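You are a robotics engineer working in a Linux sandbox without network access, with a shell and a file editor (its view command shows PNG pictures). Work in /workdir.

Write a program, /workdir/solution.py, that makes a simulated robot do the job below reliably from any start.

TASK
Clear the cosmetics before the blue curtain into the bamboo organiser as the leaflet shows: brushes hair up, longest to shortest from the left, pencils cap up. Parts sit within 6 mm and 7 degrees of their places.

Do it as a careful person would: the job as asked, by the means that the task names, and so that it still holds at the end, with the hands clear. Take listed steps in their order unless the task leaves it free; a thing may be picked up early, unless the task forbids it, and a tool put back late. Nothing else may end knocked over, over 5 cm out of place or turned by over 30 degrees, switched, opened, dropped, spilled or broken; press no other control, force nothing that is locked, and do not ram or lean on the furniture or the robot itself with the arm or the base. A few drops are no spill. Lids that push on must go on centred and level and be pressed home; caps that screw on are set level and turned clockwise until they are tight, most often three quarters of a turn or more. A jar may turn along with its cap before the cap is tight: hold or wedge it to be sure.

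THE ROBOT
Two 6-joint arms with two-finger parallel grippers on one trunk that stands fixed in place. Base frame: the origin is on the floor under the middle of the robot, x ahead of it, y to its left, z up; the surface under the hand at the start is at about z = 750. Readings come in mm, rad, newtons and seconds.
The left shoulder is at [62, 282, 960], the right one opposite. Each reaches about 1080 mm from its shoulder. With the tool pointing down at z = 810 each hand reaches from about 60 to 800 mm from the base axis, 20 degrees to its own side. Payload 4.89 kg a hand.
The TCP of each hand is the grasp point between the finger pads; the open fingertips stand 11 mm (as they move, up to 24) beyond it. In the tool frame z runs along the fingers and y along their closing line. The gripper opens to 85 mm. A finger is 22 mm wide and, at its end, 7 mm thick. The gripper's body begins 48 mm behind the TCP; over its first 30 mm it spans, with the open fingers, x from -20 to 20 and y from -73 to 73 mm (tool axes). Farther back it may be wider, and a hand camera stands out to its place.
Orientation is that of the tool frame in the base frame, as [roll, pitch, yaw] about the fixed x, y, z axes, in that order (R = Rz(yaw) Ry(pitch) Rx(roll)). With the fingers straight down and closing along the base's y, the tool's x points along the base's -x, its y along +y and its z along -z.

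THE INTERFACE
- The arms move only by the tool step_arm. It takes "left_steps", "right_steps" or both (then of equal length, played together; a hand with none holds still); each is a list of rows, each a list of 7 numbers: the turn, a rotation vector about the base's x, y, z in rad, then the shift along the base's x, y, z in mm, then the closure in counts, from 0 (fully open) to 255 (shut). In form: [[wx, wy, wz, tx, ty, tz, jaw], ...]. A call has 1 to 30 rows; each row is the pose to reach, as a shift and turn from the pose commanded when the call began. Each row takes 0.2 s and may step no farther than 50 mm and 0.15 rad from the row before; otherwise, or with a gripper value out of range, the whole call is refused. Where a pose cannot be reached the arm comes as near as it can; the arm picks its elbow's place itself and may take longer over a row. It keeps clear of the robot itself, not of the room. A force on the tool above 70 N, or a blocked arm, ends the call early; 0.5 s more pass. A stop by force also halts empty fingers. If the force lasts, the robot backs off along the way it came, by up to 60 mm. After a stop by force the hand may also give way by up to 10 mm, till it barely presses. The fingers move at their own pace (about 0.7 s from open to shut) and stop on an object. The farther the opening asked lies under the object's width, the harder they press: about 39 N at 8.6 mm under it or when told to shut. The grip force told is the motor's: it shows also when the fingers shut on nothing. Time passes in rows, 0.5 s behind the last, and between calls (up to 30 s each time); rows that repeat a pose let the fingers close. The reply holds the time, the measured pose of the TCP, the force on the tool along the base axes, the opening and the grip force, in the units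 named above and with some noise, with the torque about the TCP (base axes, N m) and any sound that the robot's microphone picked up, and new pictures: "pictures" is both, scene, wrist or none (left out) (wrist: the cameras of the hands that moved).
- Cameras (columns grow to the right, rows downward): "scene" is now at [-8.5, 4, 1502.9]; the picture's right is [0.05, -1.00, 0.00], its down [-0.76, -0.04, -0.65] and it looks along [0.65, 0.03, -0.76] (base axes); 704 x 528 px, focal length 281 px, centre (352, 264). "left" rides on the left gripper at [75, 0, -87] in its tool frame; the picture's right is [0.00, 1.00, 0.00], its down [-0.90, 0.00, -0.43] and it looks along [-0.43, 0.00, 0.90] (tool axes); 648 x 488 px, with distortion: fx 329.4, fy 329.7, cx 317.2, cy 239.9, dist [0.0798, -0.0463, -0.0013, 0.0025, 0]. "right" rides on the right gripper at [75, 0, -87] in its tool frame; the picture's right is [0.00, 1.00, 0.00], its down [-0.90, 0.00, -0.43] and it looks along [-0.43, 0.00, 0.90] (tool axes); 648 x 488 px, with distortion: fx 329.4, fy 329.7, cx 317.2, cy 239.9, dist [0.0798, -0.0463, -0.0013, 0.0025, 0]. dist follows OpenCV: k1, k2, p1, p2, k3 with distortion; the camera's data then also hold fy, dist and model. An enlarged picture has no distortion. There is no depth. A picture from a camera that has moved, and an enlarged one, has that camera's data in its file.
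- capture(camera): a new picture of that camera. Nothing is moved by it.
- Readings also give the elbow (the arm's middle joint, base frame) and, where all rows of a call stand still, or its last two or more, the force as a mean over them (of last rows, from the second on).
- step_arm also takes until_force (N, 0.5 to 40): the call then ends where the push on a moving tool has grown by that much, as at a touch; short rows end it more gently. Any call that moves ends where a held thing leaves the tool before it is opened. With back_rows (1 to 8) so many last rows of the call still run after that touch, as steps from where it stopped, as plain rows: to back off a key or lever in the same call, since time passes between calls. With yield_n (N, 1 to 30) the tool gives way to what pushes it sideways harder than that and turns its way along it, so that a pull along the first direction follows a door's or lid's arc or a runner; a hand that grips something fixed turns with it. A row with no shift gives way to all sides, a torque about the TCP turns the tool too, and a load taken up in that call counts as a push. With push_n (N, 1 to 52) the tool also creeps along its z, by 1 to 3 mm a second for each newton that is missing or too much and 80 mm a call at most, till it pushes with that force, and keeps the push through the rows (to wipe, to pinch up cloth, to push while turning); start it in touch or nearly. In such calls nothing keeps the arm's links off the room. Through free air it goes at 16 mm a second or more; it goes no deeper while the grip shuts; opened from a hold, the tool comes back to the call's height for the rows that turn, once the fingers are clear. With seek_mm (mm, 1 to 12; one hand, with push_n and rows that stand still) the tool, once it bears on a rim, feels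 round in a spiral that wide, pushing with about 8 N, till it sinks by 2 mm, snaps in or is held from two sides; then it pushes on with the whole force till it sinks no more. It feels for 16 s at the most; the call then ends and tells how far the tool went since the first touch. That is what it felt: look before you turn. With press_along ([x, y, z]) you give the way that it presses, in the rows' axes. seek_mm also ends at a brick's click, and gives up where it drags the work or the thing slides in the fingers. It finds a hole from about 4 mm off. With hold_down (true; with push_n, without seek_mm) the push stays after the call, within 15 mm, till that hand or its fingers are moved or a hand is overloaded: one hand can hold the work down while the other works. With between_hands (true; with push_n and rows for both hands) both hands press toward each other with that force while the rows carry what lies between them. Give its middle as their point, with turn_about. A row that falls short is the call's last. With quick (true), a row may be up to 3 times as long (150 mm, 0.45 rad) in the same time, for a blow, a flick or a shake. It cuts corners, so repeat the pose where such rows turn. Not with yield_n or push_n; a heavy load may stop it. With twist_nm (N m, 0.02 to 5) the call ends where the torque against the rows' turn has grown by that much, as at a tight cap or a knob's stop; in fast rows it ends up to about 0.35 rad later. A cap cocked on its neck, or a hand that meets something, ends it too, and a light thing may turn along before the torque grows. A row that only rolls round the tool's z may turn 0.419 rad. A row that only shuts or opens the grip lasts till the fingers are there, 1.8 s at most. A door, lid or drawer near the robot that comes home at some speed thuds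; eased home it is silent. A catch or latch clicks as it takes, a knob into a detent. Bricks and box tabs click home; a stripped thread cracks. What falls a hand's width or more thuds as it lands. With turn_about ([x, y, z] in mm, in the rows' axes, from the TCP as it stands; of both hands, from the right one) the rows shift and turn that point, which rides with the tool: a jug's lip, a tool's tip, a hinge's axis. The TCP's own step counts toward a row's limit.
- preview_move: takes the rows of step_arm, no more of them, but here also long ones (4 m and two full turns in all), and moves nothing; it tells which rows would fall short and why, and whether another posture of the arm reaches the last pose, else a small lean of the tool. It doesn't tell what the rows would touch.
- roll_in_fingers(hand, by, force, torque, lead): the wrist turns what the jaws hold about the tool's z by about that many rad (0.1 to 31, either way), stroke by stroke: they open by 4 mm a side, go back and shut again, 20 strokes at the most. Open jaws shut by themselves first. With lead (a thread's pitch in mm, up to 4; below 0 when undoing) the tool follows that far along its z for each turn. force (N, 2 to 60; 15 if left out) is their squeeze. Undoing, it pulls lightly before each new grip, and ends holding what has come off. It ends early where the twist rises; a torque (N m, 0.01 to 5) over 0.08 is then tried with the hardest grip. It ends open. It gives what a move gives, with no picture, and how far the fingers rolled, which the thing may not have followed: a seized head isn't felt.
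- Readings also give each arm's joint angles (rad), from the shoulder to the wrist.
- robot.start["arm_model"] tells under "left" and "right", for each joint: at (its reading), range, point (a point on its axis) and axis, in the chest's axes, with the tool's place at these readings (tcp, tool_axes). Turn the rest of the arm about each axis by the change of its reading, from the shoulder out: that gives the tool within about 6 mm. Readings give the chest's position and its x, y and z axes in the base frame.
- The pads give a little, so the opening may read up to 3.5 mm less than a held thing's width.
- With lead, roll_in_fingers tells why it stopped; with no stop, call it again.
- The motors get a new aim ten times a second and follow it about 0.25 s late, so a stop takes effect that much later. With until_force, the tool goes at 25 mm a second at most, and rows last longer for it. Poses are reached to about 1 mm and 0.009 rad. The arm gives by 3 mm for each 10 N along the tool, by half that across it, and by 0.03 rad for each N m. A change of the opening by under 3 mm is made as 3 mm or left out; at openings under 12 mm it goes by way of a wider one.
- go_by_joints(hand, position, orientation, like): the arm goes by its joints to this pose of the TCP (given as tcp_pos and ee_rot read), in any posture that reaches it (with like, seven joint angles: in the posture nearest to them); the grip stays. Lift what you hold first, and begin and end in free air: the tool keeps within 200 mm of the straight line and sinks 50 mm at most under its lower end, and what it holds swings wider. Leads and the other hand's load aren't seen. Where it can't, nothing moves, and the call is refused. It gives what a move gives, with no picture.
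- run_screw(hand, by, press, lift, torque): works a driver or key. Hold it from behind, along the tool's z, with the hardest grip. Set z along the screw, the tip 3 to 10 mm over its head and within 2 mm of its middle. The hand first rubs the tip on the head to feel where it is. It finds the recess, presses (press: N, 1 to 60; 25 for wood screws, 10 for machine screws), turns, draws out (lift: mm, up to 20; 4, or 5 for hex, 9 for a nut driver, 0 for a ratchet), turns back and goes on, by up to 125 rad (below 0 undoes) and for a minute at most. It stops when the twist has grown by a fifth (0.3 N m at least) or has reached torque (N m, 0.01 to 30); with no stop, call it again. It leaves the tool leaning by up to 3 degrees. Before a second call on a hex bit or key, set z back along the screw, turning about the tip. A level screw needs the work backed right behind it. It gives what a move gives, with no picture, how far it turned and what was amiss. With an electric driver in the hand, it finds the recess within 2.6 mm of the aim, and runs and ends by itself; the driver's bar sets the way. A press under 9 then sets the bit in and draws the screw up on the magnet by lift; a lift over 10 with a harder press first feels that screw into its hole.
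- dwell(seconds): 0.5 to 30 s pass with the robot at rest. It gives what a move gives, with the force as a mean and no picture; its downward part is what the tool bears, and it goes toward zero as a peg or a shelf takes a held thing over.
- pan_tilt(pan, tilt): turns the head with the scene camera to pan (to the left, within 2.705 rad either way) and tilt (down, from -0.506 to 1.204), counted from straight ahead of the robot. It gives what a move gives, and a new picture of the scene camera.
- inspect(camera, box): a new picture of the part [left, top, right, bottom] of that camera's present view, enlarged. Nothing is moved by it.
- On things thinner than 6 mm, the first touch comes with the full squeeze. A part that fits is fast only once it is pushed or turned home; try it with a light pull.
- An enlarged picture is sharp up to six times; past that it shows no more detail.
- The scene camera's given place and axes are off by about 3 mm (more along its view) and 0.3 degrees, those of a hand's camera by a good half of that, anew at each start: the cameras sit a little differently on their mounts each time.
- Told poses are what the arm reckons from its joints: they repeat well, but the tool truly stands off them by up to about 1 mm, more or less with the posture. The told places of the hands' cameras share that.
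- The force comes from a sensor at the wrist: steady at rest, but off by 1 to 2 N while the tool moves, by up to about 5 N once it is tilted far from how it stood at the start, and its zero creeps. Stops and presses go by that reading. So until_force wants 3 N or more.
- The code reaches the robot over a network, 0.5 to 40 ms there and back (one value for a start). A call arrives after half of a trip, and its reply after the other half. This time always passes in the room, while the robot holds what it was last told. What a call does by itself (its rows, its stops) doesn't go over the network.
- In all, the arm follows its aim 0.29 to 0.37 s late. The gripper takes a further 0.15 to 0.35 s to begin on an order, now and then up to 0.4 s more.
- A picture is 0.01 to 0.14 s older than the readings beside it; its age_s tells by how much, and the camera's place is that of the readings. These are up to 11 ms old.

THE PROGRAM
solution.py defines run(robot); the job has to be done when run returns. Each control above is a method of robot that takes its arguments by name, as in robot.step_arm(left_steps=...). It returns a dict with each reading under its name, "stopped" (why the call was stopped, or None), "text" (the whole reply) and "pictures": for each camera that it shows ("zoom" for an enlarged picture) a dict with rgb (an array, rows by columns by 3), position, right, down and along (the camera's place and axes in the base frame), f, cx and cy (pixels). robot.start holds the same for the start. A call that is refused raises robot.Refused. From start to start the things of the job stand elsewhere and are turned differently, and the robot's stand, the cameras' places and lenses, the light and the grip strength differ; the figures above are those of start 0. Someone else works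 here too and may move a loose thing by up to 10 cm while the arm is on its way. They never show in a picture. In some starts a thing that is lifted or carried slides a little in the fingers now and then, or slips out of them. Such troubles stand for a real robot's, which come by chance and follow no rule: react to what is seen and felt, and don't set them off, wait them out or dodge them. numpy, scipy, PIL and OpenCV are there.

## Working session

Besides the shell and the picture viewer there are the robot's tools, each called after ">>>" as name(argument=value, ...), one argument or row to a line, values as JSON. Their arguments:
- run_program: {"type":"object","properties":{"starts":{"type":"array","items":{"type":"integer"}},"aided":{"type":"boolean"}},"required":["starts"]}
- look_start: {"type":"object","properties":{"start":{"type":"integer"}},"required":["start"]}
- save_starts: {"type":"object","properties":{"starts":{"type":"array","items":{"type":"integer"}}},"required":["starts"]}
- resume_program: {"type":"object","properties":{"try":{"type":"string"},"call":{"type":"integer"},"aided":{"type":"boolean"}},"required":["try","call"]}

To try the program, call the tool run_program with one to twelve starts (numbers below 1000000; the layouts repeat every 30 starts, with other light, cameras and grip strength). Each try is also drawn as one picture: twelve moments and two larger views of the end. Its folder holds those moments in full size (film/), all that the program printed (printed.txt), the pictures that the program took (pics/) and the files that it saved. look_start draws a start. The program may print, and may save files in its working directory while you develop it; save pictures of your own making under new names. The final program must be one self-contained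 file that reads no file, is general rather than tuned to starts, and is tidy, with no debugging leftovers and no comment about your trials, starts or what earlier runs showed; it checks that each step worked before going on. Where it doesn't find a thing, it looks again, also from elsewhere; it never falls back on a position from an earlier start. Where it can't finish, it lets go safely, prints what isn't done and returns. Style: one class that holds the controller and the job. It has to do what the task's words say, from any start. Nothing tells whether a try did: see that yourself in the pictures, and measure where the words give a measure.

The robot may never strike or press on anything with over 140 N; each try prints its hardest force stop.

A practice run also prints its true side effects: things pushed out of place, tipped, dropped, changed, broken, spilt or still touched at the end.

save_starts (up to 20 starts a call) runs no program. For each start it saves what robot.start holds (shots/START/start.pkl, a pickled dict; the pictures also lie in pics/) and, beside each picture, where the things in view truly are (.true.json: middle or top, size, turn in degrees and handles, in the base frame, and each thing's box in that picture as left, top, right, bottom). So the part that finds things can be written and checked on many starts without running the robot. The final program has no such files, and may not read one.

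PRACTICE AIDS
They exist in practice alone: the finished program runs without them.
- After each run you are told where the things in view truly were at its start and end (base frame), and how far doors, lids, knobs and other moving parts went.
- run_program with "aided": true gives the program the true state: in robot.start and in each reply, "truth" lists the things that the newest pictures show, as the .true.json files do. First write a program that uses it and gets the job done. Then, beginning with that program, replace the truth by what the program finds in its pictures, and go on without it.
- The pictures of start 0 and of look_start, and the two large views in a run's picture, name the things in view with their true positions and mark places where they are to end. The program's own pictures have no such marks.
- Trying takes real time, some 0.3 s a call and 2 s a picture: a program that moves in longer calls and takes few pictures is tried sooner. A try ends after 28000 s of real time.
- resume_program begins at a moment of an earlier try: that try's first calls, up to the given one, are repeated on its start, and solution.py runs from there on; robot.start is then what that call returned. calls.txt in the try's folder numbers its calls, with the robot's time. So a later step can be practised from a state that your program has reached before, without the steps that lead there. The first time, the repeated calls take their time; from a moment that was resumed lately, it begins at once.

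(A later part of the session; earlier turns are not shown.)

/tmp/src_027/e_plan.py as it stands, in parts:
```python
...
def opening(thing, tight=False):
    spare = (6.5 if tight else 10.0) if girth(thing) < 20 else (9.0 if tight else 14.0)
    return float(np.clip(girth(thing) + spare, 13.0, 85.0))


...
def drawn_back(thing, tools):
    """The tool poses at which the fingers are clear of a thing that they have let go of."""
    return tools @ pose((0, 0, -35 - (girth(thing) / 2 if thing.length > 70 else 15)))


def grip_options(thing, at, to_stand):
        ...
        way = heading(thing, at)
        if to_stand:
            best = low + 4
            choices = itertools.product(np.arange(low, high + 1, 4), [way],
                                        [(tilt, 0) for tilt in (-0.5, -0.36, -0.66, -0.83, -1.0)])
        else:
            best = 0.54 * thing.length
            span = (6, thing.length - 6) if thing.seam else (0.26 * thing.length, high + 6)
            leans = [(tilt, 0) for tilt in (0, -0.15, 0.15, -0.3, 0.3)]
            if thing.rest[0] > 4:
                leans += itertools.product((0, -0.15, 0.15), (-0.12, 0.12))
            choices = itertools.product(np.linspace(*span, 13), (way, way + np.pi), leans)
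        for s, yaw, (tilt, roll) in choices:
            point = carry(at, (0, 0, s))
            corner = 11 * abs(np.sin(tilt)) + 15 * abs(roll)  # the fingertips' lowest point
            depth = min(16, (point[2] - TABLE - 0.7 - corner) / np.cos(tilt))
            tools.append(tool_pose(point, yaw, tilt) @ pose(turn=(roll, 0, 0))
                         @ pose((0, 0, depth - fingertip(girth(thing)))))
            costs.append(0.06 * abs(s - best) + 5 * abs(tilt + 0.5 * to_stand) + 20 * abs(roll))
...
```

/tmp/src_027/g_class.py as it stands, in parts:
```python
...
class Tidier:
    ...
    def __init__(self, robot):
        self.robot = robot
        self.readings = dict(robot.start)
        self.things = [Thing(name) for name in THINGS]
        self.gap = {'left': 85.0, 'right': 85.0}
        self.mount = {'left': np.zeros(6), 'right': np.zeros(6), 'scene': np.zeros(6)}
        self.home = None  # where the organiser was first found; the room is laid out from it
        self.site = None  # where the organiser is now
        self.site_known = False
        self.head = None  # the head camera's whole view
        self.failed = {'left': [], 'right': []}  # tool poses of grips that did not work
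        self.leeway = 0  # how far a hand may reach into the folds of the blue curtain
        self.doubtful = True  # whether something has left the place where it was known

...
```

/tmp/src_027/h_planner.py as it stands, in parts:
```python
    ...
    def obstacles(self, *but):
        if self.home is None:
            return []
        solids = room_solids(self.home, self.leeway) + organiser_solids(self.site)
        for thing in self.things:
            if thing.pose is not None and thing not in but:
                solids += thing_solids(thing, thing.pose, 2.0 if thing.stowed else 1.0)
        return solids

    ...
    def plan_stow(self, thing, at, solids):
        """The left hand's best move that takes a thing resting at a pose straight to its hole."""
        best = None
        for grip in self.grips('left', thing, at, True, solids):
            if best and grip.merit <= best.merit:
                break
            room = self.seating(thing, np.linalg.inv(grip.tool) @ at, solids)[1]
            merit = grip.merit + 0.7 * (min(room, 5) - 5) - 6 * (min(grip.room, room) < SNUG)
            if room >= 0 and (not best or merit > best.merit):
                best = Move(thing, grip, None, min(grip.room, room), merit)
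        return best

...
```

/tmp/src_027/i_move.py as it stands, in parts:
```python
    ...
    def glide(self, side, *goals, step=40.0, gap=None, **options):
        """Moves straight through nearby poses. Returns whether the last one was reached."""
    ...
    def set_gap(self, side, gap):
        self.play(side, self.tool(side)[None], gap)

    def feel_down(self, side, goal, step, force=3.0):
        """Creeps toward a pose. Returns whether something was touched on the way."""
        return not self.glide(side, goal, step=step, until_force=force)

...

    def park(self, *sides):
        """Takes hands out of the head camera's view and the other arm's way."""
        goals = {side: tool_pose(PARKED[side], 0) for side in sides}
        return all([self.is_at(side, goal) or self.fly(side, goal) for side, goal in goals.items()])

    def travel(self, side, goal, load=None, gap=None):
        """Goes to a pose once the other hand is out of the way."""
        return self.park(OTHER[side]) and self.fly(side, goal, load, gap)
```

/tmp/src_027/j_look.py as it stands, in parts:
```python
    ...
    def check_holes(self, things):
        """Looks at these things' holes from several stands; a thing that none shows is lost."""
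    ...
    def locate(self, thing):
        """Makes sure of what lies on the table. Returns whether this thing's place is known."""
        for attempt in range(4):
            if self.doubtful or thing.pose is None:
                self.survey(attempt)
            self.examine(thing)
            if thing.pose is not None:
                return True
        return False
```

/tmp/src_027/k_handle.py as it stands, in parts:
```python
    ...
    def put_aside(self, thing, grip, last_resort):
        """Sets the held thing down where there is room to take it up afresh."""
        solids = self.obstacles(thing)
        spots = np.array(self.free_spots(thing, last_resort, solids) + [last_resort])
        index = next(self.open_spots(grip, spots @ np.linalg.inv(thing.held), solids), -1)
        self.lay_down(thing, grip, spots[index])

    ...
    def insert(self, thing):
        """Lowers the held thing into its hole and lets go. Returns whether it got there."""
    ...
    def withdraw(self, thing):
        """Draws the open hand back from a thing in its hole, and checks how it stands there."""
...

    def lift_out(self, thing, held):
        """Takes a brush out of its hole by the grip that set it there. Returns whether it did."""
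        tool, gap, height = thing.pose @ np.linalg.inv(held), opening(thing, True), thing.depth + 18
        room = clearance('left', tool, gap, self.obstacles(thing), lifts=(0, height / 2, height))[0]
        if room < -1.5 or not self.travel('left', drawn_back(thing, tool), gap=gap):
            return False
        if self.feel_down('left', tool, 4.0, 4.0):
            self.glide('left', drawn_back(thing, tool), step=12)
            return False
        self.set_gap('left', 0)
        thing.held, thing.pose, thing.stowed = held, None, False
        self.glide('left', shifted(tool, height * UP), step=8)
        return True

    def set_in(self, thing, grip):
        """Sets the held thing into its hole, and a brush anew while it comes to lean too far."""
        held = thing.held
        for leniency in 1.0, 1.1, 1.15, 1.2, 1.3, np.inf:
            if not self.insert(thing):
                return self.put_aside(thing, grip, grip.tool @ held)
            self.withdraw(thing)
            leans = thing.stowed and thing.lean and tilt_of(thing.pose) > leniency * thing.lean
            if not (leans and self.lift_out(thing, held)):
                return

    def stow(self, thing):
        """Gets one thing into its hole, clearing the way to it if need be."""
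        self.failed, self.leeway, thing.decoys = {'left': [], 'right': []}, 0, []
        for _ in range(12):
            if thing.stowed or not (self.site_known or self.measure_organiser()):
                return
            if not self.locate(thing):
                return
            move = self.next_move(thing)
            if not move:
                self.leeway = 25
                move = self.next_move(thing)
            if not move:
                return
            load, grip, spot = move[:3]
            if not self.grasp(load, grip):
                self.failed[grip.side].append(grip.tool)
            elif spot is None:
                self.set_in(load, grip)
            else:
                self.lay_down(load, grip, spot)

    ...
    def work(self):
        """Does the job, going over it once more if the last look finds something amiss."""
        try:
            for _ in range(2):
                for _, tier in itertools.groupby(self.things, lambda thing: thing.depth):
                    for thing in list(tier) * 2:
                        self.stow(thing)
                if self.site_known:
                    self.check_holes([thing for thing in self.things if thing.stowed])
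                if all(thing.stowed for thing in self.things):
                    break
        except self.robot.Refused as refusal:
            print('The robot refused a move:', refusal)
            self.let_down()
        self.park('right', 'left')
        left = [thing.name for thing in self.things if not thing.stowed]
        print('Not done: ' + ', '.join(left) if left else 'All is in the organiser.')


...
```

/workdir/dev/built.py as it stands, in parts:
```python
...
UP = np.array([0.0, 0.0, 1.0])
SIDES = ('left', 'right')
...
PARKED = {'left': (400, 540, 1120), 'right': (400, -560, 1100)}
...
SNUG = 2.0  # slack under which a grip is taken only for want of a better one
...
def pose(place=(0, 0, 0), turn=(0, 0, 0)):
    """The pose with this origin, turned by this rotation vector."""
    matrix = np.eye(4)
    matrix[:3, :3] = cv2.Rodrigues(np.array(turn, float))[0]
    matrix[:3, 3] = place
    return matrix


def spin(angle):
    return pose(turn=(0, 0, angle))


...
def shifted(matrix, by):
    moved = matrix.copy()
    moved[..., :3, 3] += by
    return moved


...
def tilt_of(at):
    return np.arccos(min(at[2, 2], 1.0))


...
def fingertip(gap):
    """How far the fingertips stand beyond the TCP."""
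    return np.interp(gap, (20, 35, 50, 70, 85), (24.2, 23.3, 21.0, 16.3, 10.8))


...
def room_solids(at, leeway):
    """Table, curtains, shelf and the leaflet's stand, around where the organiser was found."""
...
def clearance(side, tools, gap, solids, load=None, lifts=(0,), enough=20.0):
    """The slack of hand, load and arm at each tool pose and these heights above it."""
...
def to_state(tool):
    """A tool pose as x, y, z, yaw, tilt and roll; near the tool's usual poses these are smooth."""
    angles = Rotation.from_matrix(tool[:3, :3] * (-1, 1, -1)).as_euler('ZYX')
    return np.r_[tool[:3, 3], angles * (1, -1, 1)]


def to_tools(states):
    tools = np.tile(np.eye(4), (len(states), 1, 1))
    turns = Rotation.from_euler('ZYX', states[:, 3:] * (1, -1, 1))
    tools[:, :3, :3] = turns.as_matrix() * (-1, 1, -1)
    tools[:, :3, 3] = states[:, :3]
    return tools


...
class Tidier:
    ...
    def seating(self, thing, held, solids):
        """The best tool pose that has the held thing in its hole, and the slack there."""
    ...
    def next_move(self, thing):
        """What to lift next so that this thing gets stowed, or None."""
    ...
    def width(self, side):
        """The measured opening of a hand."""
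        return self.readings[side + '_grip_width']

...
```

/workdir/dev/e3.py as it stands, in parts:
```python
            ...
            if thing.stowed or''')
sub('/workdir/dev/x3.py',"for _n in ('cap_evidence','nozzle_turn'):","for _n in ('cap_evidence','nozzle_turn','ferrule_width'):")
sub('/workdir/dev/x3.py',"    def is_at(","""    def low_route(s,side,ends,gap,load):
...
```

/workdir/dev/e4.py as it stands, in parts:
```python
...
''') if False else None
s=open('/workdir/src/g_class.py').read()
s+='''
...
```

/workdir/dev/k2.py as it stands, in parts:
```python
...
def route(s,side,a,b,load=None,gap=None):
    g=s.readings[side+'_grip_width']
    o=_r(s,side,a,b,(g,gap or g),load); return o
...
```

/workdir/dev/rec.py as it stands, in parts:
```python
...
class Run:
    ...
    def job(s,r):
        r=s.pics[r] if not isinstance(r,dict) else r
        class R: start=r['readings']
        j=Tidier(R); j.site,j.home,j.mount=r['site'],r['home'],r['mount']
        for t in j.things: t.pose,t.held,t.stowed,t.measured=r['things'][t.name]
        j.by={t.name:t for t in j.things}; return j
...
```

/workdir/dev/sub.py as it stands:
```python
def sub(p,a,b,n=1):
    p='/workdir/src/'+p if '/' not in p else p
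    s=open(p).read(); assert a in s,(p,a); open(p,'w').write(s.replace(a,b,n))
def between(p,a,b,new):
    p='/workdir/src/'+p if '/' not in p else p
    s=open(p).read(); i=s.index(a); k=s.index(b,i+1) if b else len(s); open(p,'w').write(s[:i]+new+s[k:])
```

```bash
cd /workdir; export OMP_NUM_THREADS=1; cp -r src /tmp/src_028; cat dev/sub.py; cat > /tmp/e1.py <<'E'
import sys; sys.path.insert(0,'/workdir/dev')
from sub import *
import os; os.chdir('/workdir')
between('src/k_handle.py','    def lift_out(self','    def stow(self','''    def lift_out(self, thing, held):
        """Takes a brush out of its hole, held much as it was set there. Returns whether it did."""
        gap, height = opening(thing, True), thing.depth + 18
        tip = pose((0, 0, fingertip(gap)))
        holds = [tip @ pose(turn=(0, -steeper, 0)) @ np.linalg.inv(tip) @ held
                 for steeper in (0, 0.15, 0.3)]
        options = list(itertools.product(holds, (0, -0.2, 0.2, -0.4, 0.4)))
        tools = [thing.pose @ spin(yaw) @ np.linalg.inv(hold) for hold, yaw in options]
        room = clearance('left', tools, gap, self.obstacles(thing), lifts=(0, height / 2, height))
        for k in np.argsort(-np.minimum(room, SNUG), kind='stable'):
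            back = drawn_back(thing, tools[k])
            if room[k] > -1.5 and self.travel('left', back, gap=gap):
                if self.feel_down('left', tools[k], 4.0, 4.0):
                    self.glide('left', back, step=12)
                    break
                self.set_gap('left', 0)
                thing.held, thing.pose, thing.stowed = options[k][0], None, False
                self.glide('left', shifted(tools[k], height * UP), step=8)
                return True
        return False

    def set_in(self, thing, grip):
        """Sets the held thing into its hole, and a brush anew while it comes to lean too far."""
        origin = grip.tool @ thing.held
        for leniency in 1.0, 1.1, 1.2, 1.3, 1.3, 1.4, 1.5, np.inf:
            held = thing.held
            if not self.insert(thing):
                return self.put_aside(thing, grip, origin)
            self.withdraw(thing)
            leans = thing.stowed and thing.lean and tilt_of(thing.pose) > leniency * thing.lean
            if not (leans and self.lift_out(thing, held)):
                return

''')
sub('src/k_handle.py','''        self.failed, self.leeway, thing.decoys = {'left': [], 'right': []}, 0, []''','''        self.failed, self.cramped, thing.decoys = {'left': [], 'right': []}, False, []''')
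sub('src/k_handle.py','''                self.leeway = 25
''','''                self.cramped = True
''')
sub('src/k_handle.py','''        try:
            for _ in range(2):''','''        try:
            self.draw_back()
            for _ in range(2):''')
sub('src/g_class.py','''        self.leeway = 0  # how far a hand may reach into the folds of the blue curtain''','''        self.cramped = False  # whether, for want of room, a hand may graze a fold or a brush''')
sub('src/h_planner.py','room_solids(self.home, self.leeway)','room_solids(self.home, 25 * self.cramped)')
sub('src/h_planner.py','''            if room >= 0 and (not best or merit > best.merit):''','''            if room >= -2.5 * self.cramped and (not best or merit > best.merit):''')
sub('src/i_move.py','''    def park(self, *sides):''','''    def draw_back(self):
        """Takes the hands straight back from the curtains, whose places are not known yet."""
        for side in SIDES:
            tool = self.tool(side)
            self.glide(side, shifted(tool, (PARKED[side][0] - tool[0, 3], 0, 0)), step=25)

    def park(self, *sides):''')
sub('src/j_look.py','''            if thing.pose is not None:
                return True
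        return False''','''            if thing.pose is not None:
                return True
        self.check_holes([thing])  # it may have slipped from the fingers into its hole
        return False''')
sub('src/e_plan.py','''            leans = [(tilt, 0) for tilt in (0, -0.15, 0.15, -0.3, 0.3)]
            if thing.rest[0] > 4:
                leans += itertools.product((0, -0.15, 0.15), (-0.12, 0.12))''','''            leans = [(0, 0), (-0.3, 0), (0.3, 0)]
            if thing.rest[0] > 4:  # a thin handle would spring out of these grips
                leans += [(-0.15, 0), (0.15, 0), *itertools.product((0, -0.15, 0.15), (-0.12, 0.12))]''')
E
python3 /tmp/e1.py; awk 'length>100' src/*.py; grep -n leeway src/*.py dev/*.py | grep -v built
```

```text
def sub(p,a,b,n=1):
    p='/workdir/src/'+p if '/' not in p else p
    s=open(p).read(); assert a in s,(p,a); open(p,'w').write(s.replace(a,b,n))
def between(p,a,b,new):
    p='/workdir/src/'+p if '/' not in p else p
    s=open(p).read(); i=s.index(a); k=s.index(b,i+1) if b else len(s); open(p,'w').write(s[:i]+new+s[k:])
                leans += [(-0.15, 0), (0.15, 0), *itertools.product((0, -0.15, 0.15), (-0.12, 0.12))]
src/d_body.py:121:def room_solids(at, leeway):
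src/d_body.py:125:            solid(at, (215 + leeway, -1200, 500), (600, 800, 2000)),
src/d_body.py:126:            solid(at, (197 + leeway, -305, 500), (600, -235, 2000)),
```

```bash
cd /workdir; export OMP_NUM_THREADS=1 OPENBLAS_NUM_THREADS=1; python3 - <<'E'
import sys; sys.path.insert(0,'/workdir/dev')
from sub import *
sub('e_plan.py','''                leans += [(-0.15, 0), (0.15, 0), *itertools.product((0, -0.15, 0.15), (-0.12, 0.12))]''','''                leans += [(-0.15, 0), (0.15, 0)]
                leans += itertools.product((0, -0.15, 0.15), (-0.12, 0.12))''')
E
cat > dev/l1.py <<'E'
from rec import *
import time
for run,n,name in (('028_start193',513,'powder brush'),('028_start195',140,'eyeliner brush'),('028_start196',155,'powder brush')):
    R=Run(run); rel=[r for r in R.rec if r['kind']=='release' and r['name']==name and r['n']<n][-1]
    pl=[r for r in R.rec if r['kind']=='plan' and r['n']==n][0]; j=R.job(pl); t=j.by[name]
    held=np.linalg.inv(rel['tool'])@rel['pose']
    def travel(side,goal,load=None,gap=None):
        t0=time.time(); o=j.route(side,j.tool(side),goal,(j.width(side),gap)); print('  travel',to_state(goal)*[1,1,1,57,57,57],o is not None,time.time()-t0); return o is not None
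    j.travel=travel; j.feel_down=lambda *a: False; j.set_gap=lambda *a:0; j.glide=lambda *a,**k:0
    print(run,j.lift_out(t,held)); print('   seating',j.seating(t,t.held,j.obstacles(t))[1], t.held[:3,3],held[:3,3])
R=Run('028_start196')
pl=[r for r in R.rec if r['kind']=='plan' and r['n']==410][0]; j=R.job(pl); t=j.by['toner bottle']; j.cramped=True
m=j.next_move(t); print(m and (m.thing.name,m.room,m.spot[:3,3]))
E
cd dev; python3 l1.py; timeout 550 python3 k2.py 2>&1 | cut -c1-220
```

```text
  travel [526.48 317.57 875.63  -3.45  65.6    4.34] True 0.03505086898803711
028_start193 True
   seating 8.0 [81.33 -1.41 70.41] [81.33 -1.41 70.41]
  travel [601.97 364.64 925.72  47.03  55.05  -4.74] True 0.04600358009338379
028_start195 True
   seating 6.949776041352392 [116.74  -0.7   92.81] [116.74  -0.7   92.81]
  travel [668.81 424.79 874.4    2.47  65.93  -2.39] True 0.0559239387512207
028_start196 True
   seating 8.0 [80.57 -0.1  70.38] [86.57 -0.1  57.82]
('lotion pump bottle', np.float64(-1.0890496004419283), array([626.93,  97.88, 750.  ]))
0 [562. 365.] 15s/1 n24  | nolane [] over [('face cream', 30)] edge 58 dt 0.3
1 [662. 315.] 19s/1 n26 *lotipump~l8 | nolane ['lotion pump bottle'] over [('powder bru', 110)] edge 46 dt 0.3
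2 [712. 265.] 16s/1 n30  | nolane [] over [('eyeliner b', 230), ('eyebrow br', 60), ('lotion pum', 130)] edge 57 dt 0.2
3 [651. 418.] 17s/1 n25  | nolane ['lotion pump bottle'] over [('face cream', 30)] edge 60 dt 0.3
4 [612. 265.] 15s/2 n25  | nolane ['lotion pump bottle'] over [('face cream', 30)] edge 57 dt 0.3
5 [662. 315.] 19s/2 n26  | nolane ['lotion pump bottle'] over [('face cream', 30)] edge 58 dt 0.3
6 [712. 415.] 14s/2 n24  | nolane ['lotion pump bottle'] over [('face cream', 30)] edge 69 dt 0.3
7 [612. 365.] 14s/1 n25  | nolane [] over [('face cream', 10)] edge 44 dt 0.2
8 [612. 365.] 17s/1 n22  | nolane [] over [('face cream', 30)] edge 71 dt 0.4
9 [662. 465.] 15s/1 n24  | nolane [] over [] edge 64 dt 0.3
10 [662. 365.] 15s/1 n26  | nolane ['powder brush'] over [] edge 44 dt 0.3
11 [612. 315.] 16s/1 n27  | nolane ['lotion pump bottle'] over [('face cream', 20)] edge 38 dt 0.3
12 [562. 365.] 12s/1 n23  | nolane [] over [('face cream', 30)] edge 66 dt 0.3
13 [512. 315.] 20s/5 n24  | nolane ['lotion pump bottle'] over [('face cream', 30)] edge 63 dt 0.3
14 [612. 315.] 16s/1 n25  | nolane ['lotion pump bottle'] over [('face cream', 30)] edge 61 dt 0.3
15 [563. 417.] 18s/1 n23  | nolane ['lotion pump bottle'] over [] edge 54 dt 0.3
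16 [657. 417.] 13s/1 n22 *lotipump~l8 | nolane ['lotion pump bottle'] over [('face cream', 10)] edge 62 dt 0.3
17 [662. 465.] 14s/1 n24  | nolane [] over [('face cream', 30)] edge 60 dt 0.3
18 [562. 265.] 19s/1 n27  | nolane [] over [('eyebrow br', 110), ('lip balm', 110), ('lotion pum', 130)] edge 44 dt 0.3
19 [712. 365.] 17s/1 n25  | nolane ['lotion pump bottle'] over [('face cream', 30)] edge 58 dt 0.3
20 [562. 365.] 15s/1 n22  | nolane [] over [('face cream', 30)] edge 63 dt 0.3
21 [662. 365.] 16s/1 n25 *lotipump~r8 | nolane ['lip balm', 'toner bottle'] over [] edge 58 dt 0.3
22 [562. 315.] 20s/1 n25  | nolane ['blush brush', 'lotion pump bottle'] over [('eyeliner b', 70), ('lip balm', 110), ('eyeliner p', 80)] edge 52 dt 0.3
23 [662. 365.] 15s/1 n23  | nolane [] over [('face cream', 30)] edge 57 dt 0.3
24 [512. 265.] 19s/1 n25 *facepowd~l8 | nolane [] over [('blush brus', 90), ('eyeliner p', 90), ('eyebrow pe', 30), ('face cream', 30), ('cleansing ', 60)] edge 20 dt 0.3
25 [512. 415.] 17s/1 n24  | nolane ['lotion pump bottle'] over [('blush brus', 120), ('face cream', 30)] edge 60 dt 0.3
26 [712. 315.] 14s/0 n27  | nolane [] over [('face cream', 30)] edge 58 dt 0.3
27 [512. 415.] 18s/1 n23  | nolane [] over [] edge 58 dt 0.3
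28 [712. 315.] 19s/1 n27  | nolane [] over [('powder bru', 30), ('lip balm', 100), ('eyebrow pe', 110)] edge 57 dt 0.2
29 [612. 315.] 18s/1 n27  | nolane ['lotion pump bottle'] over [] edge 58 dt 0.3
```

```bash
cd /workdir; export OMP_NUM_THREADS=1; grep -h NOROUTE runs/02[5-8]*/log.txt; grep -l NOROUTE runs/02[5-8]*/log.txt; cat > dev/l4.py <<'E'
from rec import *
R=Run('028_start193')
for r in [r for r in R.rec if r['kind']=='noroute']:
    j=R.job(r); a,b=r['a'],r['b']; print(r['n'],to_state(a),to_state(b))
    for gap in (20,85):
        print(' gap',gap,'end room',clearance('left',[a,b],gap,j.obstacles()))
    sb=to_state(b)
    for z in range(int(sb[2]),1100,25):
        s=sb.copy(); s[2]=z; print('  ',z,clearance('left',to_tools(s[None]),20,j.obstacles()),end='')
    print()
E
cd dev; python3 l4.py
```

```text
  70   91.9 NOROUTE left [ 533.8 -364.7  871.3   -0.2    1.3   -0. ] [610.7 494.3 906.8   0.9   1.1   0. ]
 513  821.3 NOROUTE left [547.1 218.8 976.3   1.    0.5   0. ] [525.5 316.8 875.5  -0.    1.1   0.1]
 812 1489.0 NOROUTE left [472.6 234.  960.5  -0.    0.7   0. ] [472.4 384.2 959.8   0.3   0.8   0. ]
runs/026_start162/log.txt
runs/028_start193/log.txt
513 [547.1  218.8  976.3    1.     0.51   0.01] [525.5  316.76 875.52  -0.05   1.15   0.06]
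 gap 20 end room [ 20. -99.]
 gap 85 end room [ 20. -99.]
   875 [-99.]   900 [-99.]   925 [-99.]   950 [-99.]   975 [-99.]   1000 [-99.]   1025 [-99.]   1050 [-99.]   1075 [-99.]
812 [472.6  234.   960.5   -0.01   0.75   0.  ] [472.37 384.24 959.79   0.3    0.75   0.  ]
 gap 20 end room [ 20. -99.]
 gap 85 end room [ 20. -99.]
   959 [-99.]   984 [-99.]   1009 [-99.]   1034 [-99.]   1059 [-99.]   1084 [-99.]
```

```bash
cd /workdir; dev/build.sh dev/x3.py; cat dev/build.sh; python3 -c "import solution"
```

```text
#!/bin/bash
# build.sh [extra files]: solution.py = src parts + extras
cd /workdir; cat src/*.py "$@" > solution.py; python3 -m py_compile solution.py
```

>>> run_program(
  starts=[193,196,234,235,236,237,238,239,210,213],
  aided=true,
)

```text
start 193: the program ran to its end; ended at 954 s after 511 calls; force stops 0; side effects: none; picture: runs/029_start193/film.png
truly, at the start (base frame, mm): bamboo organiser middle [512.0, 315.0, 783.0], turned -90.0 degrees; face cream jar middle [645.0, -120.0, 770.0], turned -70.0 degrees; cleansing balm jar middle [648.0, -194.0, 767.0], turned -90.0 degrees; face powder jar middle [626.0, -266.0, 769.0], turned -100.0 degrees; foundation bottle middle [642.0, -68.0, 777.0], turned -84.0 degrees; toner bottle middle [617.0, -440.0, 827.0], turned 177.0 degrees; lotion pump bottle middle [475.0, -425.0, 822.0], turned 59.0 degrees; lip balm middle [459.0, 21.0, 757.0], turned 174.0 degrees; eyeliner pen middle [463.0, -140.0, 754.0], turned -73.0 degrees; eyebrow pencil middle [605.0, 115.0, 755.0], turned 70.0 degrees; lip liner middle [453.0, -64.0, 754.0], turned -180.0 degrees; powder brush middle [568.0, -151.0, 757.0], turned 120.0 degrees; eyeliner brush middle [554.0, 33.0, 753.0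], turned -37.0 degrees; eyebrow brush middle [599.0, -31.0, 756.0], turned -85.0 degrees; blush brush middle [631.0, -329.0, 757.0], turned 160.0 degrees; lip brush middle [496.0, -332.0, 753.0], turned 158.0 degrees
truly, at the end (base frame, mm): bamboo organiser middle [512.0, 315.0, 783.0], turned -90.0 degrees; face cream jar middle [461.0, 437.0, 776.0], turned 0.0 degrees; cleansing balm jar middle [461.0, 343.0, 773.0], turned -82.0 degrees; face powder jar middle [462.0, 258.0, 775.0], turned -140.0 degrees; foundation bottle middle [462.0, 182.0, 783.0], turned -90.0 degrees; toner bottle middle [563.0, 448.0, 833.0], turned -104.0 degrees; lotion pump bottle middle [564.0, 379.0, 828.0], turned -90.0 degrees; lip balm middle [539.0, 309.0, 792.0], turned -180.0 degrees; eyeliner pen middle [539.0, 260.0, 806.0], turned -169.0 degrees; eyebrow pencil middle [539.0, 200.0, 795.0], turned 180.0 degrees; lip liner middle [538.0, 177.0, 798.0], turned -102.0 degrees; powder brush middle [593.0, 321.0, 847.0], turned 179.0 degrees; eyeliner brush middle [593.0, 287.0, 842.0], turned -171.0 degrees; eyebrow brush middle [591.0, 257.0, 841.0], turned -178.0 degrees; blush brush middle [590.0, 226.0, 837.0], turned -150.0 degrees; lip brush middle [592.0, 194.0, 831.0], turned -150.0 degrees
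All is in the organiser.
t 954 calls 511 noroute@508

start 196: the program ran to its end; ended at 909 s after 491 calls; force stops 0; side effects: none; picture: runs/029_start196/film.png
truly, at the start (base frame, mm): bamboo organiser middle [658.0, 417.0, 783.0], turned -90.0 degrees; face cream jar middle [796.0, -20.0, 770.0], turned -70.0 degrees; cleansing balm jar middle [798.0, -94.0, 767.0], turned -90.0 degrees; face powder jar middle [776.0, -166.0, 769.0], turned -100.0 degrees; foundation bottle middle [792.0, 32.0, 777.0], turned -84.0 degrees; toner bottle middle [784.0, -361.0, 827.0], turned -178.0 degrees; lotion pump bottle middle [705.0, -341.0, 822.0], turned -59.0 degrees; lip balm middle [614.0, 125.0, 757.0], turned 170.0 degrees; eyeliner pen middle [628.0, -149.0, 754.0], turned -17.0 degrees; eyebrow pencil middle [740.0, 210.0, 755.0], turned 68.0 degrees; lip liner middle [671.0, 40.0, 754.0], turned -173.0 degrees; powder brush middle [695.0, -63.0, 757.0], turned 114.0 degrees; eyeliner brush middle [704.0, 133.0, 753.0], turned -37.0 degrees; eyebrow brush middle [749.0, 69.0, 756.0], turned -85.0 degrees; blush brush middle [781.0, -229.0, 757.0], turned 160.0 degrees; lip brush middle [665.0, -245.0, 753.0], turned 160.0 degrees
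truly, at the end (base frame, mm): bamboo organiser middle [658.0, 417.0, 783.0], turned -90.0 degrees; face cream jar middle [607.0, 540.0, 776.0], turned -10.0 degrees; cleansing balm jar middle [608.0, 448.0, 773.0], turned -152.0 degrees; face powder jar middle [608.0, 361.0, 775.0], turned -59.0 degrees; foundation bottle middle [607.0, 285.0, 783.0], turned -89.0 degrees; toner bottle middle [709.0, 553.0, 833.0], turned -97.0 degrees; lotion pump bottle middle [709.0, 482.0, 828.0], turned -88.0 degrees; lip balm middle [683.0, 413.0, 792.0], turned 180.0 degrees; eyeliner pen middle [684.0, 364.0, 806.0], turned -180.0 degrees; powder brush middle [738.0, 424.0, 847.0], turned -180.0 degrees; eyeliner brush middle [738.0, 392.0, 842.0], turned -180.0 degrees; eyebrow brush middle [735.0, 361.0, 841.0], turned -180.0 degrees; blush brush middle [735.0, 330.0, 837.0], turned -150.0 degrees; lip brush middle [734.0, 294.0, 831.0], turned -150.0 degrees; eyeshadow brush middle [733.0, 266.0, 820.0], turned -170.0 degrees; toner cap middle [709.0, 553.0, 909.0], turned -97.0 degrees
All is in the organiser.
t 909 calls 491

start 234: the program ran to its end; ended at 1037 s after 558 calls; force stops 0; side effects: none; picture: runs/029_start234/film.png
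truly, at the start (base frame, mm): bamboo organiser middle [512.0, 265.0, 783.0], turned -90.0 degrees; face cream jar middle [645.0, -170.0, 770.0], turned -70.0 degrees; cleansing balm jar middle [648.0, -244.0, 767.0], turned -90.0 degrees; face powder jar middle [626.0, -316.0, 769.0], turned -100.0 degrees; foundation bottle middle [642.0, -118.0, 777.0], turned -84.0 degrees; toner bottle middle [495.0, -494.0, 827.0], turned 36.0 degrees; lotion pump bottle middle [621.0, -462.0, 822.0], turned 179.0 degrees; lip balm middle [549.0, -65.0, 757.0], turned -174.0 degrees; eyeliner pen middle [508.0, -266.0, 754.0], turned -34.0 degrees; eyebrow pencil middle [582.0, 62.0, 755.0], turned 58.0 degrees; lip liner middle [521.0, -110.0, 754.0], turned -173.0 degrees; powder brush middle [568.0, -201.0, 757.0], turned 120.0 degrees; eyeliner brush middle [554.0, -17.0, 753.0], turned -37.0 degrees; eyebrow brush middle [599.0, -81.0, 756.0], turned -85.0 degrees; blush brush middle [631.0, -379.0, 757.0], turned 160.0 degrees; lip brush middle [552.0, -378.0, 753.0], turned 156.0 degrees
truly, at the end (base frame, mm): bamboo organiser middle [512.0, 265.0, 783.0], turned -90.0 degrees; face cream jar middle [461.0, 388.0, 776.0], turned -10.0 degrees; cleansing balm jar middle [462.0, 296.0, 773.0], turned -60.0 degrees; face powder jar middle [461.0, 208.0, 775.0], turned -60.0 degrees; foundation bottle middle [462.0, 133.0, 783.0], turned -90.0 degrees; toner bottle middle [565.0, 400.0, 833.0], turned 127.0 degrees; lotion pump bottle middle [564.0, 330.0, 828.0], turned -91.0 degrees; lip balm middle [537.0, 260.0, 792.0], turned 180.0 degrees; eyeliner pen middle [537.0, 210.0, 806.0], turned 179.0 degrees; eyebrow pencil middle [537.0, 151.0, 795.0], turned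 -179.0 degrees; lip liner middle [538.0, 127.0, 798.0], turned -92.0 degrees; powder brush middle [593.0, 272.0, 847.0], turned 162.0 degrees; eyeliner brush middle [593.0, 240.0, 842.0], turned -180.0 degrees; eyebrow brush middle [588.0, 207.0, 841.0], turned 180.0 degrees; blush brush middle [588.0, 176.0, 837.0], turned -160.0 degrees; lip brush middle [586.0, 144.0, 831.0], turned -160.0 degrees
All is in the organiser.
t 1037 calls 558 lose lip brush@36; noroute@98; noroute@555

start 235: the program ran to its end; ended at 1050 s after 562 calls; force stops 0; side effects: none; picture: runs/029_start235/film.png
truly, at the start (base frame, mm): bamboo organiser middle [512.0, 415.0, 783.0], turned -90.0 degrees; face cream jar middle [646.0, -20.0, 770.0], turned -70.0 degrees; cleansing balm jar middle [648.0, -93.0, 767.0], turned -90.0 degrees; face powder jar middle [626.0, -166.0, 769.0], turned -100.0 degrees; foundation bottle middle [642.0, 33.0, 777.0], turned -84.0 degrees; toner bottle middle [588.0, -311.0, 827.0], turned 6.0 degrees; lotion pump bottle middle [490.0, -316.0, 822.0], turned -37.0 degrees; lip balm middle [549.0, 85.0, 757.0], turned -174.0 degrees; eyeliner pen middle [466.0, -131.0, 754.0], turned -36.0 degrees; eyebrow pencil middle [631.0, 219.0, 755.0], turned 72.0 degrees; lip liner middle [521.0, 40.0, 754.0], turned -173.0 degrees; powder brush middle [533.0, -75.0, 757.0], turned 112.0 degrees; eyeliner brush middle [554.0, 133.0, 753.0], turned -37.0 degrees; eyebrow brush middle [599.0, 69.0, 756.0], turned -85.0 degrees; blush brush middle [614.0, -223.0, 757.0], turned 165.0 degrees; lip brush middle [545.0, -217.0, 753.0], turned 154.0 degrees
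truly, at the end (base frame, mm): bamboo organiser middle [512.0, 415.0, 783.0], turned -90.0 degrees; face cream jar middle [462.0, 537.0, 776.0], turned -10.0 degrees; cleansing balm jar middle [462.0, 444.0, 773.0], turned -90.0 degrees; face powder jar middle [462.0, 358.0, 775.0], turned -60.0 degrees; foundation bottle middle [462.0, 283.0, 783.0], turned -90.0 degrees; toner bottle middle [564.0, 548.0, 833.0], turned 61.0 degrees; lotion pump bottle middle [565.0, 480.0, 828.0], turned -86.0 degrees; lip balm middle [538.0, 409.0, 792.0], turned -180.0 degrees; eyeliner pen middle [536.0, 361.0, 806.0], turned -150.0 degrees; eyebrow pencil middle [539.0, 300.0, 795.0], turned -160.0 degrees; lip liner middle [539.0, 277.0, 798.0], turned -81.0 degrees; powder brush middle [593.0, 421.0, 847.0], turned -170.0 degrees; eyeliner brush middle [593.0, 388.0, 842.0], turned -170.0 degrees; eyebrow brush middle [589.0, 357.0, 841.0], turned -170.0 degrees; blush brush middle [589.0, 326.0, 837.0], turned -149.0 degrees; lip brush middle [588.0, 292.0, 831.0], turned -150.0 degrees
All is in the organiser.
t 1050 calls 562 noroute@12; swung toner bottle@399; insert toner bottle failed@400; swung toner bottle@404; noroute@559; noroute@559

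start 236: the program ran to its end; ended at 1087 s after 567 calls; force stops 0; side effects: none; picture: runs/029_start236/film.png
truly, at the start (base frame, mm): bamboo organiser middle [712.0, 315.0, 783.0], turned -90.0 degrees; face cream jar middle [845.0, -120.0, 770.0], turned -70.0 degrees; cleansing balm jar middle [848.0, -194.0, 767.0], turned -90.0 degrees; face powder jar middle [826.0, -266.0, 769.0], turned -100.0 degrees; foundation bottle middle [842.0, -68.0, 777.0], turned -84.0 degrees; toner bottle middle [869.0, -428.0, 827.0], turned -130.0 degrees; lotion pump bottle middle [722.0, -432.0, 822.0], turned -138.0 degrees; lip balm middle [749.0, -15.0, 757.0], turned -174.0 degrees; eyeliner pen middle [663.0, -203.0, 754.0], turned -47.0 degrees; eyebrow pencil middle [782.0, 112.0, 755.0], turned 58.0 degrees; lip liner middle [721.0, -60.0, 754.0], turned -173.0 degrees; powder brush middle [743.0, -155.0, 757.0], turned 116.0 degrees; eyeliner brush middle [754.0, 33.0, 753.0], turned -37.0 degrees; eyebrow brush middle [799.0, -31.0, 756.0], turned -85.0 degrees; blush brush middle [832.0, -333.0, 757.0], turned 163.0 degrees; lip brush middle [705.0, -316.0, 753.0], turned 146.0 degrees
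truly, at the end (base frame, mm): bamboo organiser middle [712.0, 315.0, 783.0], turned -90.0 degrees; face cream jar middle [661.0, 436.0, 776.0], turned 0.0 degrees; cleansing balm jar middle [662.0, 344.0, 773.0], turned 2.0 degrees; face powder jar middle [661.0, 259.0, 775.0], turned -29.0 degrees; foundation bottle middle [662.0, 182.0, 783.0], turned -90.0 degrees; toner bottle middle [764.0, 449.0, 833.0], turned -81.0 degrees; lotion pump bottle middle [765.0, 378.0, 828.0], turned -90.0 degrees; lip balm middle [739.0, 310.0, 792.0], turned -180.0 degrees; eyeliner pen middle [740.0, 260.0, 806.0], turned 180.0 degrees; powder brush middle [794.0, 321.0, 847.0], turned 180.0 degrees; eyeliner brush middle [792.0, 288.0, 842.0], turned -170.0 degrees; eyebrow brush middle [790.0, 256.0, 841.0], turned 180.0 degrees; blush brush middle [790.0, 225.0, 837.0], turned -140.0 degrees; lip brush middle [790.0, 192.0, 831.0], turned -149.0 degrees; eyeshadow brush middle [787.0, 163.0, 820.0], turned -170.0 degrees; face cream jar lid middle [661.0, 436.0, 799.0], turned 0.0 degrees
All is in the organiser.
t 1087 calls 567

start 237: the program ran to its end; ended at 951 s after 507 calls; force stops 0; side effects: none; picture: runs/029_start237/film.png
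truly, at the start (base frame, mm): bamboo organiser middle [512.0, 415.0, 783.0], turned -90.0 degrees; face cream jar middle [645.0, -20.0, 770.0], turned -70.0 degrees; cleansing balm jar middle [648.0, -94.0, 767.0], turned -90.0 degrees; face powder jar middle [626.0, -166.0, 769.0], turned -100.0 degrees; foundation bottle middle [699.0, -17.0, 777.0], turned -93.0 degrees; toner bottle middle [682.0, -315.0, 827.0], turned 116.0 degrees; lotion pump bottle middle [451.0, -315.0, 822.0], turned -174.0 degrees; lip balm middle [475.0, 95.0, 757.0], turned -167.0 degrees; eyeliner pen middle [455.0, -125.0, 754.0], turned -24.0 degrees; eyebrow pencil middle [582.0, 212.0, 755.0], turned 58.0 degrees; lip liner middle [510.0, 41.0, 754.0], turned 180.0 degrees; powder brush middle [549.0, -68.0, 757.0], turned 101.0 degrees; eyeliner brush middle [554.0, 133.0, 753.0], turned -37.0 degrees; eyebrow brush middle [599.0, 69.0, 756.0], turned -85.0 degrees; blush brush middle [619.0, -204.0, 757.0], turned 180.0 degrees; lip brush middle [568.0, -271.0, 753.0], turned 144.0 degrees
truly, at the end (base frame, mm): bamboo organiser middle [512.0, 415.0, 783.0], turned -90.0 degrees; face cream jar middle [461.0, 537.0, 776.0], turned -100.0 degrees; cleansing balm jar middle [462.0, 445.0, 773.0], turned -160.0 degrees; face powder jar middle [461.0, 359.0, 775.0], turned -60.0 degrees; foundation bottle middle [461.0, 283.0, 783.0], turned -91.0 degrees; toner bottle middle [565.0, 550.0, 833.0], turned -175.0 degrees; lotion pump bottle middle [564.0, 479.0, 828.0], turned -92.0 degrees; lip balm middle [537.0, 410.0, 792.0], turned -180.0 degrees; eyeliner pen middle [537.0, 361.0, 806.0], turned -150.0 degrees; eyebrow pencil middle [537.0, 300.0, 795.0], turned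 -160.0 degrees; lip liner middle [537.0, 278.0, 798.0], turned -90.0 degrees; powder brush middle [584.0, 426.0, 846.0], turned -180.0 degrees; eyeliner brush middle [588.0, 393.0, 842.0], turned -161.0 degrees; eyebrow brush middle [588.0, 357.0, 841.0], turned -170.0 degrees; blush brush middle [588.0, 326.0, 837.0], turned -150.0 degrees; lip brush middle [592.0, 293.0, 831.0], turned -150.0 degrees
All is in the organiser.
t 951 calls 507 noroute@12; noroute@504; noroute@504

start 238: the program ran to its end; ended at 1257 s after 651 calls; force stops 0; side effects: none; picture: runs/029_start238/film.png
truly, at the start (base frame, mm): bamboo organiser middle [712.0, 315.0, 783.0], turned -90.0 degrees; face cream jar middle [633.0, 86.0, 770.0], turned 11.0 degrees; cleansing balm jar middle [859.0, -176.0, 767.0], turned -83.0 degrees; face powder jar middle [777.0, -443.0, 769.0], turned -75.0 degrees; foundation bottle middle [884.0, -86.0, 777.0], turned -60.0 degrees; toner bottle middle [885.0, -478.0, 827.0], turned -108.0 degrees; lotion pump bottle middle [881.0, -389.0, 822.0], turned -90.0 degrees; lip balm middle [749.0, -15.0, 757.0], turned -174.0 degrees; eyeliner pen middle [666.0, -126.0, 754.0], turned -17.0 degrees; eyebrow pencil middle [816.0, 116.0, 755.0], turned 72.0 degrees; lip liner middle [721.0, -60.0, 754.0], turned -173.0 degrees; powder brush middle [753.0, -162.0, 757.0], turned 110.0 degrees; eyeliner brush middle [754.0, 33.0, 753.0], turned -37.0 degrees; eyebrow brush middle [799.0, -31.0, 756.0], turned -85.0 degrees; blush brush middle [833.0, -329.0, 757.0], turned 161.0 degrees; lip brush middle [763.0, -332.0, 753.0], turned 158.0 degrees
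truly, at the end (base frame, mm): bamboo organiser middle [712.0, 315.0, 783.0], turned -90.0 degrees; face cream jar middle [660.0, 436.0, 776.0], turned 21.0 degrees; cleansing balm jar middle [662.0, 345.0, 773.0], turned -39.0 degrees; face powder jar middle [662.0, 258.0, 775.0], turned -115.0 degrees; foundation bottle middle [662.0, 182.0, 783.0], turned -90.0 degrees; toner bottle middle [764.0, 448.0, 833.0], turned -57.0 degrees; lotion pump bottle middle [764.0, 379.0, 828.0], turned -89.0 degrees; lip balm middle [736.0, 310.0, 792.0], turned -179.0 degrees; eyeliner pen middle [737.0, 259.0, 806.0], turned 180.0 degrees; powder brush middle [793.0, 321.0, 847.0], turned 180.0 degrees; eyeliner brush middle [793.0, 290.0, 842.0], turned 180.0 degrees; eyebrow brush middle [789.0, 256.0, 841.0], turned 180.0 degrees; blush brush middle [790.0, 226.0, 837.0], turned -145.0 degrees; lip brush middle [792.0, 194.0, 831.0], turned -140.0 degrees; eyeshadow brush middle [789.0, 162.0, 821.0], turned -168.0 degrees; face cream jar lid middle [660.0, 436.0, 799.0], turned 21.0 degrees
All is in the organiser.
t 1257 calls 651 lose eyeshadow brush@36; grasp eyeliner brush failed@118; lose eyeliner brush@137; grasp eyeliner brush failed@159

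start 239: the program ran to its end; ended at 2367 s after 1188 calls; force stops 0; side effects: lotion on the floor; cream jar/cap on the floor; cream jar broken; cream jar/cap was pushed out of place; picture: runs/029_start239/film.png
truly, at the start (base frame, mm): bamboo organiser middle [612.0, 315.0, 783.0], turned -90.0 degrees; face cream jar middle [757.0, -136.0, 770.0], turned -71.0 degrees; cleansing balm jar middle [757.0, -210.0, 767.0], turned -91.0 degrees; face powder jar middle [577.0, -412.0, 769.0], turned -100.0 degrees; foundation bottle middle [742.0, -68.0, 777.0], turned -84.0 degrees; toner bottle middle [785.0, -473.0, 827.0], turned -34.0 degrees; lotion pump bottle middle [781.0, -389.0, 822.0], turned -90.0 degrees; lip balm middle [649.0, -15.0, 757.0], turned -174.0 degrees; eyeliner pen middle [579.0, -163.0, 754.0], turned -52.0 degrees; eyebrow pencil middle [682.0, 112.0, 755.0], turned 58.0 degrees; lip liner middle [621.0, -60.0, 754.0], turned -173.0 degrees; powder brush middle [671.0, -156.0, 757.0], turned 117.0 degrees; eyeliner brush middle [654.0, 33.0, 753.0], turned -37.0 degrees; eyebrow brush middle [699.0, -31.0, 756.0], turned -85.0 degrees; blush brush middle [727.0, -327.0, 757.0], turned 165.0 degrees; lip brush middle [616.0, -308.0, 753.0], turned 152.0 degrees
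truly, at the end (base frame, mm): bamboo organiser middle [591.0, 165.0, 783.0], turned -101.0 degrees; face cream jar middle [7600.0, -352.0, -59980.0], turned 86.0 degrees; cleansing balm jar middle [548.0, 203.0, 773.0], turned -90.0 degrees; face powder jar middle [530.0, 118.0, 775.0], turned -51.0 degrees; foundation bottle middle [517.0, 43.0, 783.0], turned -100.0 degrees; toner bottle middle [665.0, 286.0, 833.0], turned 10.0 degrees; lotion pump bottle middle [311.0, -61.0, 25.0], turned -129.0 degrees; lip balm middle [617.0, 154.0, 792.0], turned 169.0 degrees; eyeliner pen middle [606.0, 106.0, 806.0], turned 170.0 degrees; eyebrow pencil middle [595.0, 45.0, 795.0], turned 75.0 degrees; lip liner middle [592.0, 27.0, 798.0], turned -146.0 degrees; powder brush middle [662.0, 147.0, 846.0], turned 169.0 degrees; eyeliner brush middle [667.0, 125.0, 842.0], turned -149.0 degrees; eyebrow brush middle [656.0, 94.0, 841.0], turned -145.0 degrees; blush brush middle [651.0, 62.0, 837.0], turned -159.0 degrees; lip brush middle [643.0, 36.0, 831.0], turned -162.0 degrees
truly, parts that move: lotion pump slides from 0 (shut) to 9 (open) mm: -0 at the start, -0 to -0 on the way, -0 at the end; pencil drawer slides from 0 (shut) to 190 (open) mm: 68 at the start, 68 to 68 on the way, 68 at the end
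Not done: lotion pump bottle, face cream jar
t 2367 calls 1188 insert eyebrow pencil failed@373; lose eyebrow pencil@374; insert lip liner failed@412; lose lip liner@413; insert lotion pump bottle failed@505; lose lotion pump bottle@515; insert lotion pump bottle failed@533; lose lotion pump bottle@570; lose lotion pump bottle@615; lose lotion pump bottle@664; insert face cream jar failed@704; lose face cream jar@740; lose face cream jar@764; lose face cream jar@815; grasp face cream jar failed@815; lose face cream jar@864; lose face cream jar@979; lose lotion pump bottle@1034; lose lotion pump bottle@1083; lose face cream jar@1132; lose face cream jar@1181

start 210: the program ran to its end; ended at 969 s after 508 calls; force stops 0; side effects: none; picture: runs/029_start210/film.png
truly, at the start (base frame, mm): bamboo organiser middle [562.0, 365.0, 783.0], turned -90.0 degrees; face cream jar middle [696.0, -70.0, 770.0], turned -70.0 degrees; cleansing balm jar middle [698.0, -144.0, 767.0], turned -90.0 degrees; face powder jar middle [676.0, -216.0, 769.0], turned -100.0 degrees; foundation bottle middle [692.0, -18.0, 777.0], turned -84.0 degrees; toner bottle middle [516.0, -398.0, 827.0], turned 160.0 degrees; lotion pump bottle middle [722.0, -418.0, 822.0], turned 101.0 degrees; lip balm middle [599.0, 35.0, 757.0], turned -174.0 degrees; eyeliner pen middle [518.0, -132.0, 754.0], turned -31.0 degrees; eyebrow pencil middle [634.0, 165.0, 755.0], turned 65.0 degrees; lip liner middle [527.0, -12.0, 754.0], turned 178.0 degrees; powder brush middle [601.0, -117.0, 757.0], turned 91.0 degrees; eyeliner brush middle [604.0, 83.0, 753.0], turned -37.0 degrees; eyebrow brush middle [649.0, 19.0, 756.0], turned -85.0 degrees; blush brush middle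 [665.0, -321.0, 757.0], turned 165.0 degrees; lip brush middle [595.0, -267.0, 753.0], turned 153.0 degrees
truly, at the end (base frame, mm): bamboo organiser middle [562.0, 365.0, 783.0], turned -90.0 degrees; face cream jar middle [513.0, 488.0, 776.0], turned -11.0 degrees; cleansing balm jar middle [512.0, 396.0, 773.0], turned -90.0 degrees; face powder jar middle [512.0, 309.0, 775.0], turned -140.0 degrees; foundation bottle middle [511.0, 233.0, 783.0], turned -90.0 degrees; toner bottle middle [615.0, 500.0, 833.0], turned -119.0 degrees; lotion pump bottle middle [613.0, 431.0, 828.0], turned -91.0 degrees; lip balm middle [588.0, 361.0, 792.0], turned -180.0 degrees; eyeliner pen middle [588.0, 311.0, 806.0], turned 180.0 degrees; powder brush middle [643.0, 371.0, 847.0], turned 180.0 degrees; eyeliner brush middle [643.0, 339.0, 842.0], turned 180.0 degrees; eyebrow brush middle [638.0, 308.0, 841.0], turned -180.0 degrees; blush brush middle [639.0, 277.0, 837.0], turned -150.0 degrees; lip brush middle [636.0, 243.0, 831.0], turned -160.0 degrees; eyeshadow brush middle [637.0, 213.0, 820.0], turned -171.0 degrees; toner cap middle [615.0, 500.0, 909.0], turned -119.0 degrees
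All is in the organiser.
t 969 calls 508

start 213: the program ran to its end; ended at 1007 s after 536 calls; force stops 0; side effects: none; picture: runs/029_start213/film.png
truly, at the start (base frame, mm): bamboo organiser middle [651.0, 418.0, 783.0], turned -90.0 degrees; face cream jar middle [796.0, -20.0, 770.0], turned -70.0 degrees; cleansing balm jar middle [798.0, -94.0, 767.0], turned -90.0 degrees; face powder jar middle [626.0, -340.0, 769.0], turned -46.0 degrees; foundation bottle middle [792.0, 32.0, 777.0], turned -84.0 degrees; toner bottle middle [830.0, -376.0, 827.0], turned 156.0 degrees; lotion pump bottle middle [831.0, -289.0, 822.0], turned -90.0 degrees; lip balm middle [699.0, 85.0, 757.0], turned -174.0 degrees; eyeliner pen middle [606.0, -56.0, 754.0], turned -24.0 degrees; eyebrow pencil middle [732.0, 212.0, 755.0], turned 58.0 degrees; lip liner middle [650.0, 41.0, 754.0], turned -180.0 degrees; powder brush middle [698.0, -55.0, 757.0], turned 122.0 degrees; eyeliner brush middle [704.0, 133.0, 753.0], turned -37.0 degrees; eyebrow brush middle [749.0, 69.0, 756.0], turned -85.0 degrees; blush brush middle [742.0, -197.0, 757.0], turned 158.0 degrees; lip brush middle [676.0, -216.0, 753.0], turned 169.0 degrees
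truly, at the end (base frame, mm): bamboo organiser middle [651.0, 418.0, 783.0], turned -90.0 degrees; face cream jar middle [602.0, 540.0, 776.0], turned -11.0 degrees; cleansing balm jar middle [602.0, 449.0, 773.0], turned -121.0 degrees; face powder jar middle [602.0, 361.0, 775.0], turned 14.0 degrees; foundation bottle middle [601.0, 286.0, 783.0], turned -89.0 degrees; toner bottle middle [704.0, 552.0, 833.0], turned -154.0 degrees; lotion pump bottle middle [703.0, 482.0, 828.0], turned -89.0 degrees; lip balm middle [678.0, 413.0, 792.0], turned -180.0 degrees; eyeliner pen middle [678.0, 363.0, 806.0], turned -180.0 degrees; powder brush middle [732.0, 424.0, 847.0], turned -180.0 degrees; eyeliner brush middle [732.0, 391.0, 842.0], turned -180.0 degrees; eyebrow brush middle [729.0, 359.0, 841.0], turned 180.0 degrees; blush brush middle [729.0, 328.0, 837.0], turned -150.0 degrees; lip brush middle [730.0, 299.0, 831.0], turned -150.0 degrees; eyeshadow brush middle [731.0, 266.0, 821.0], turned 180.0 degrees; toner cap middle [704.0, 552.0, 909.0], turned -154.0 degrees
All is in the organiser.
t 1007 calls 536
```

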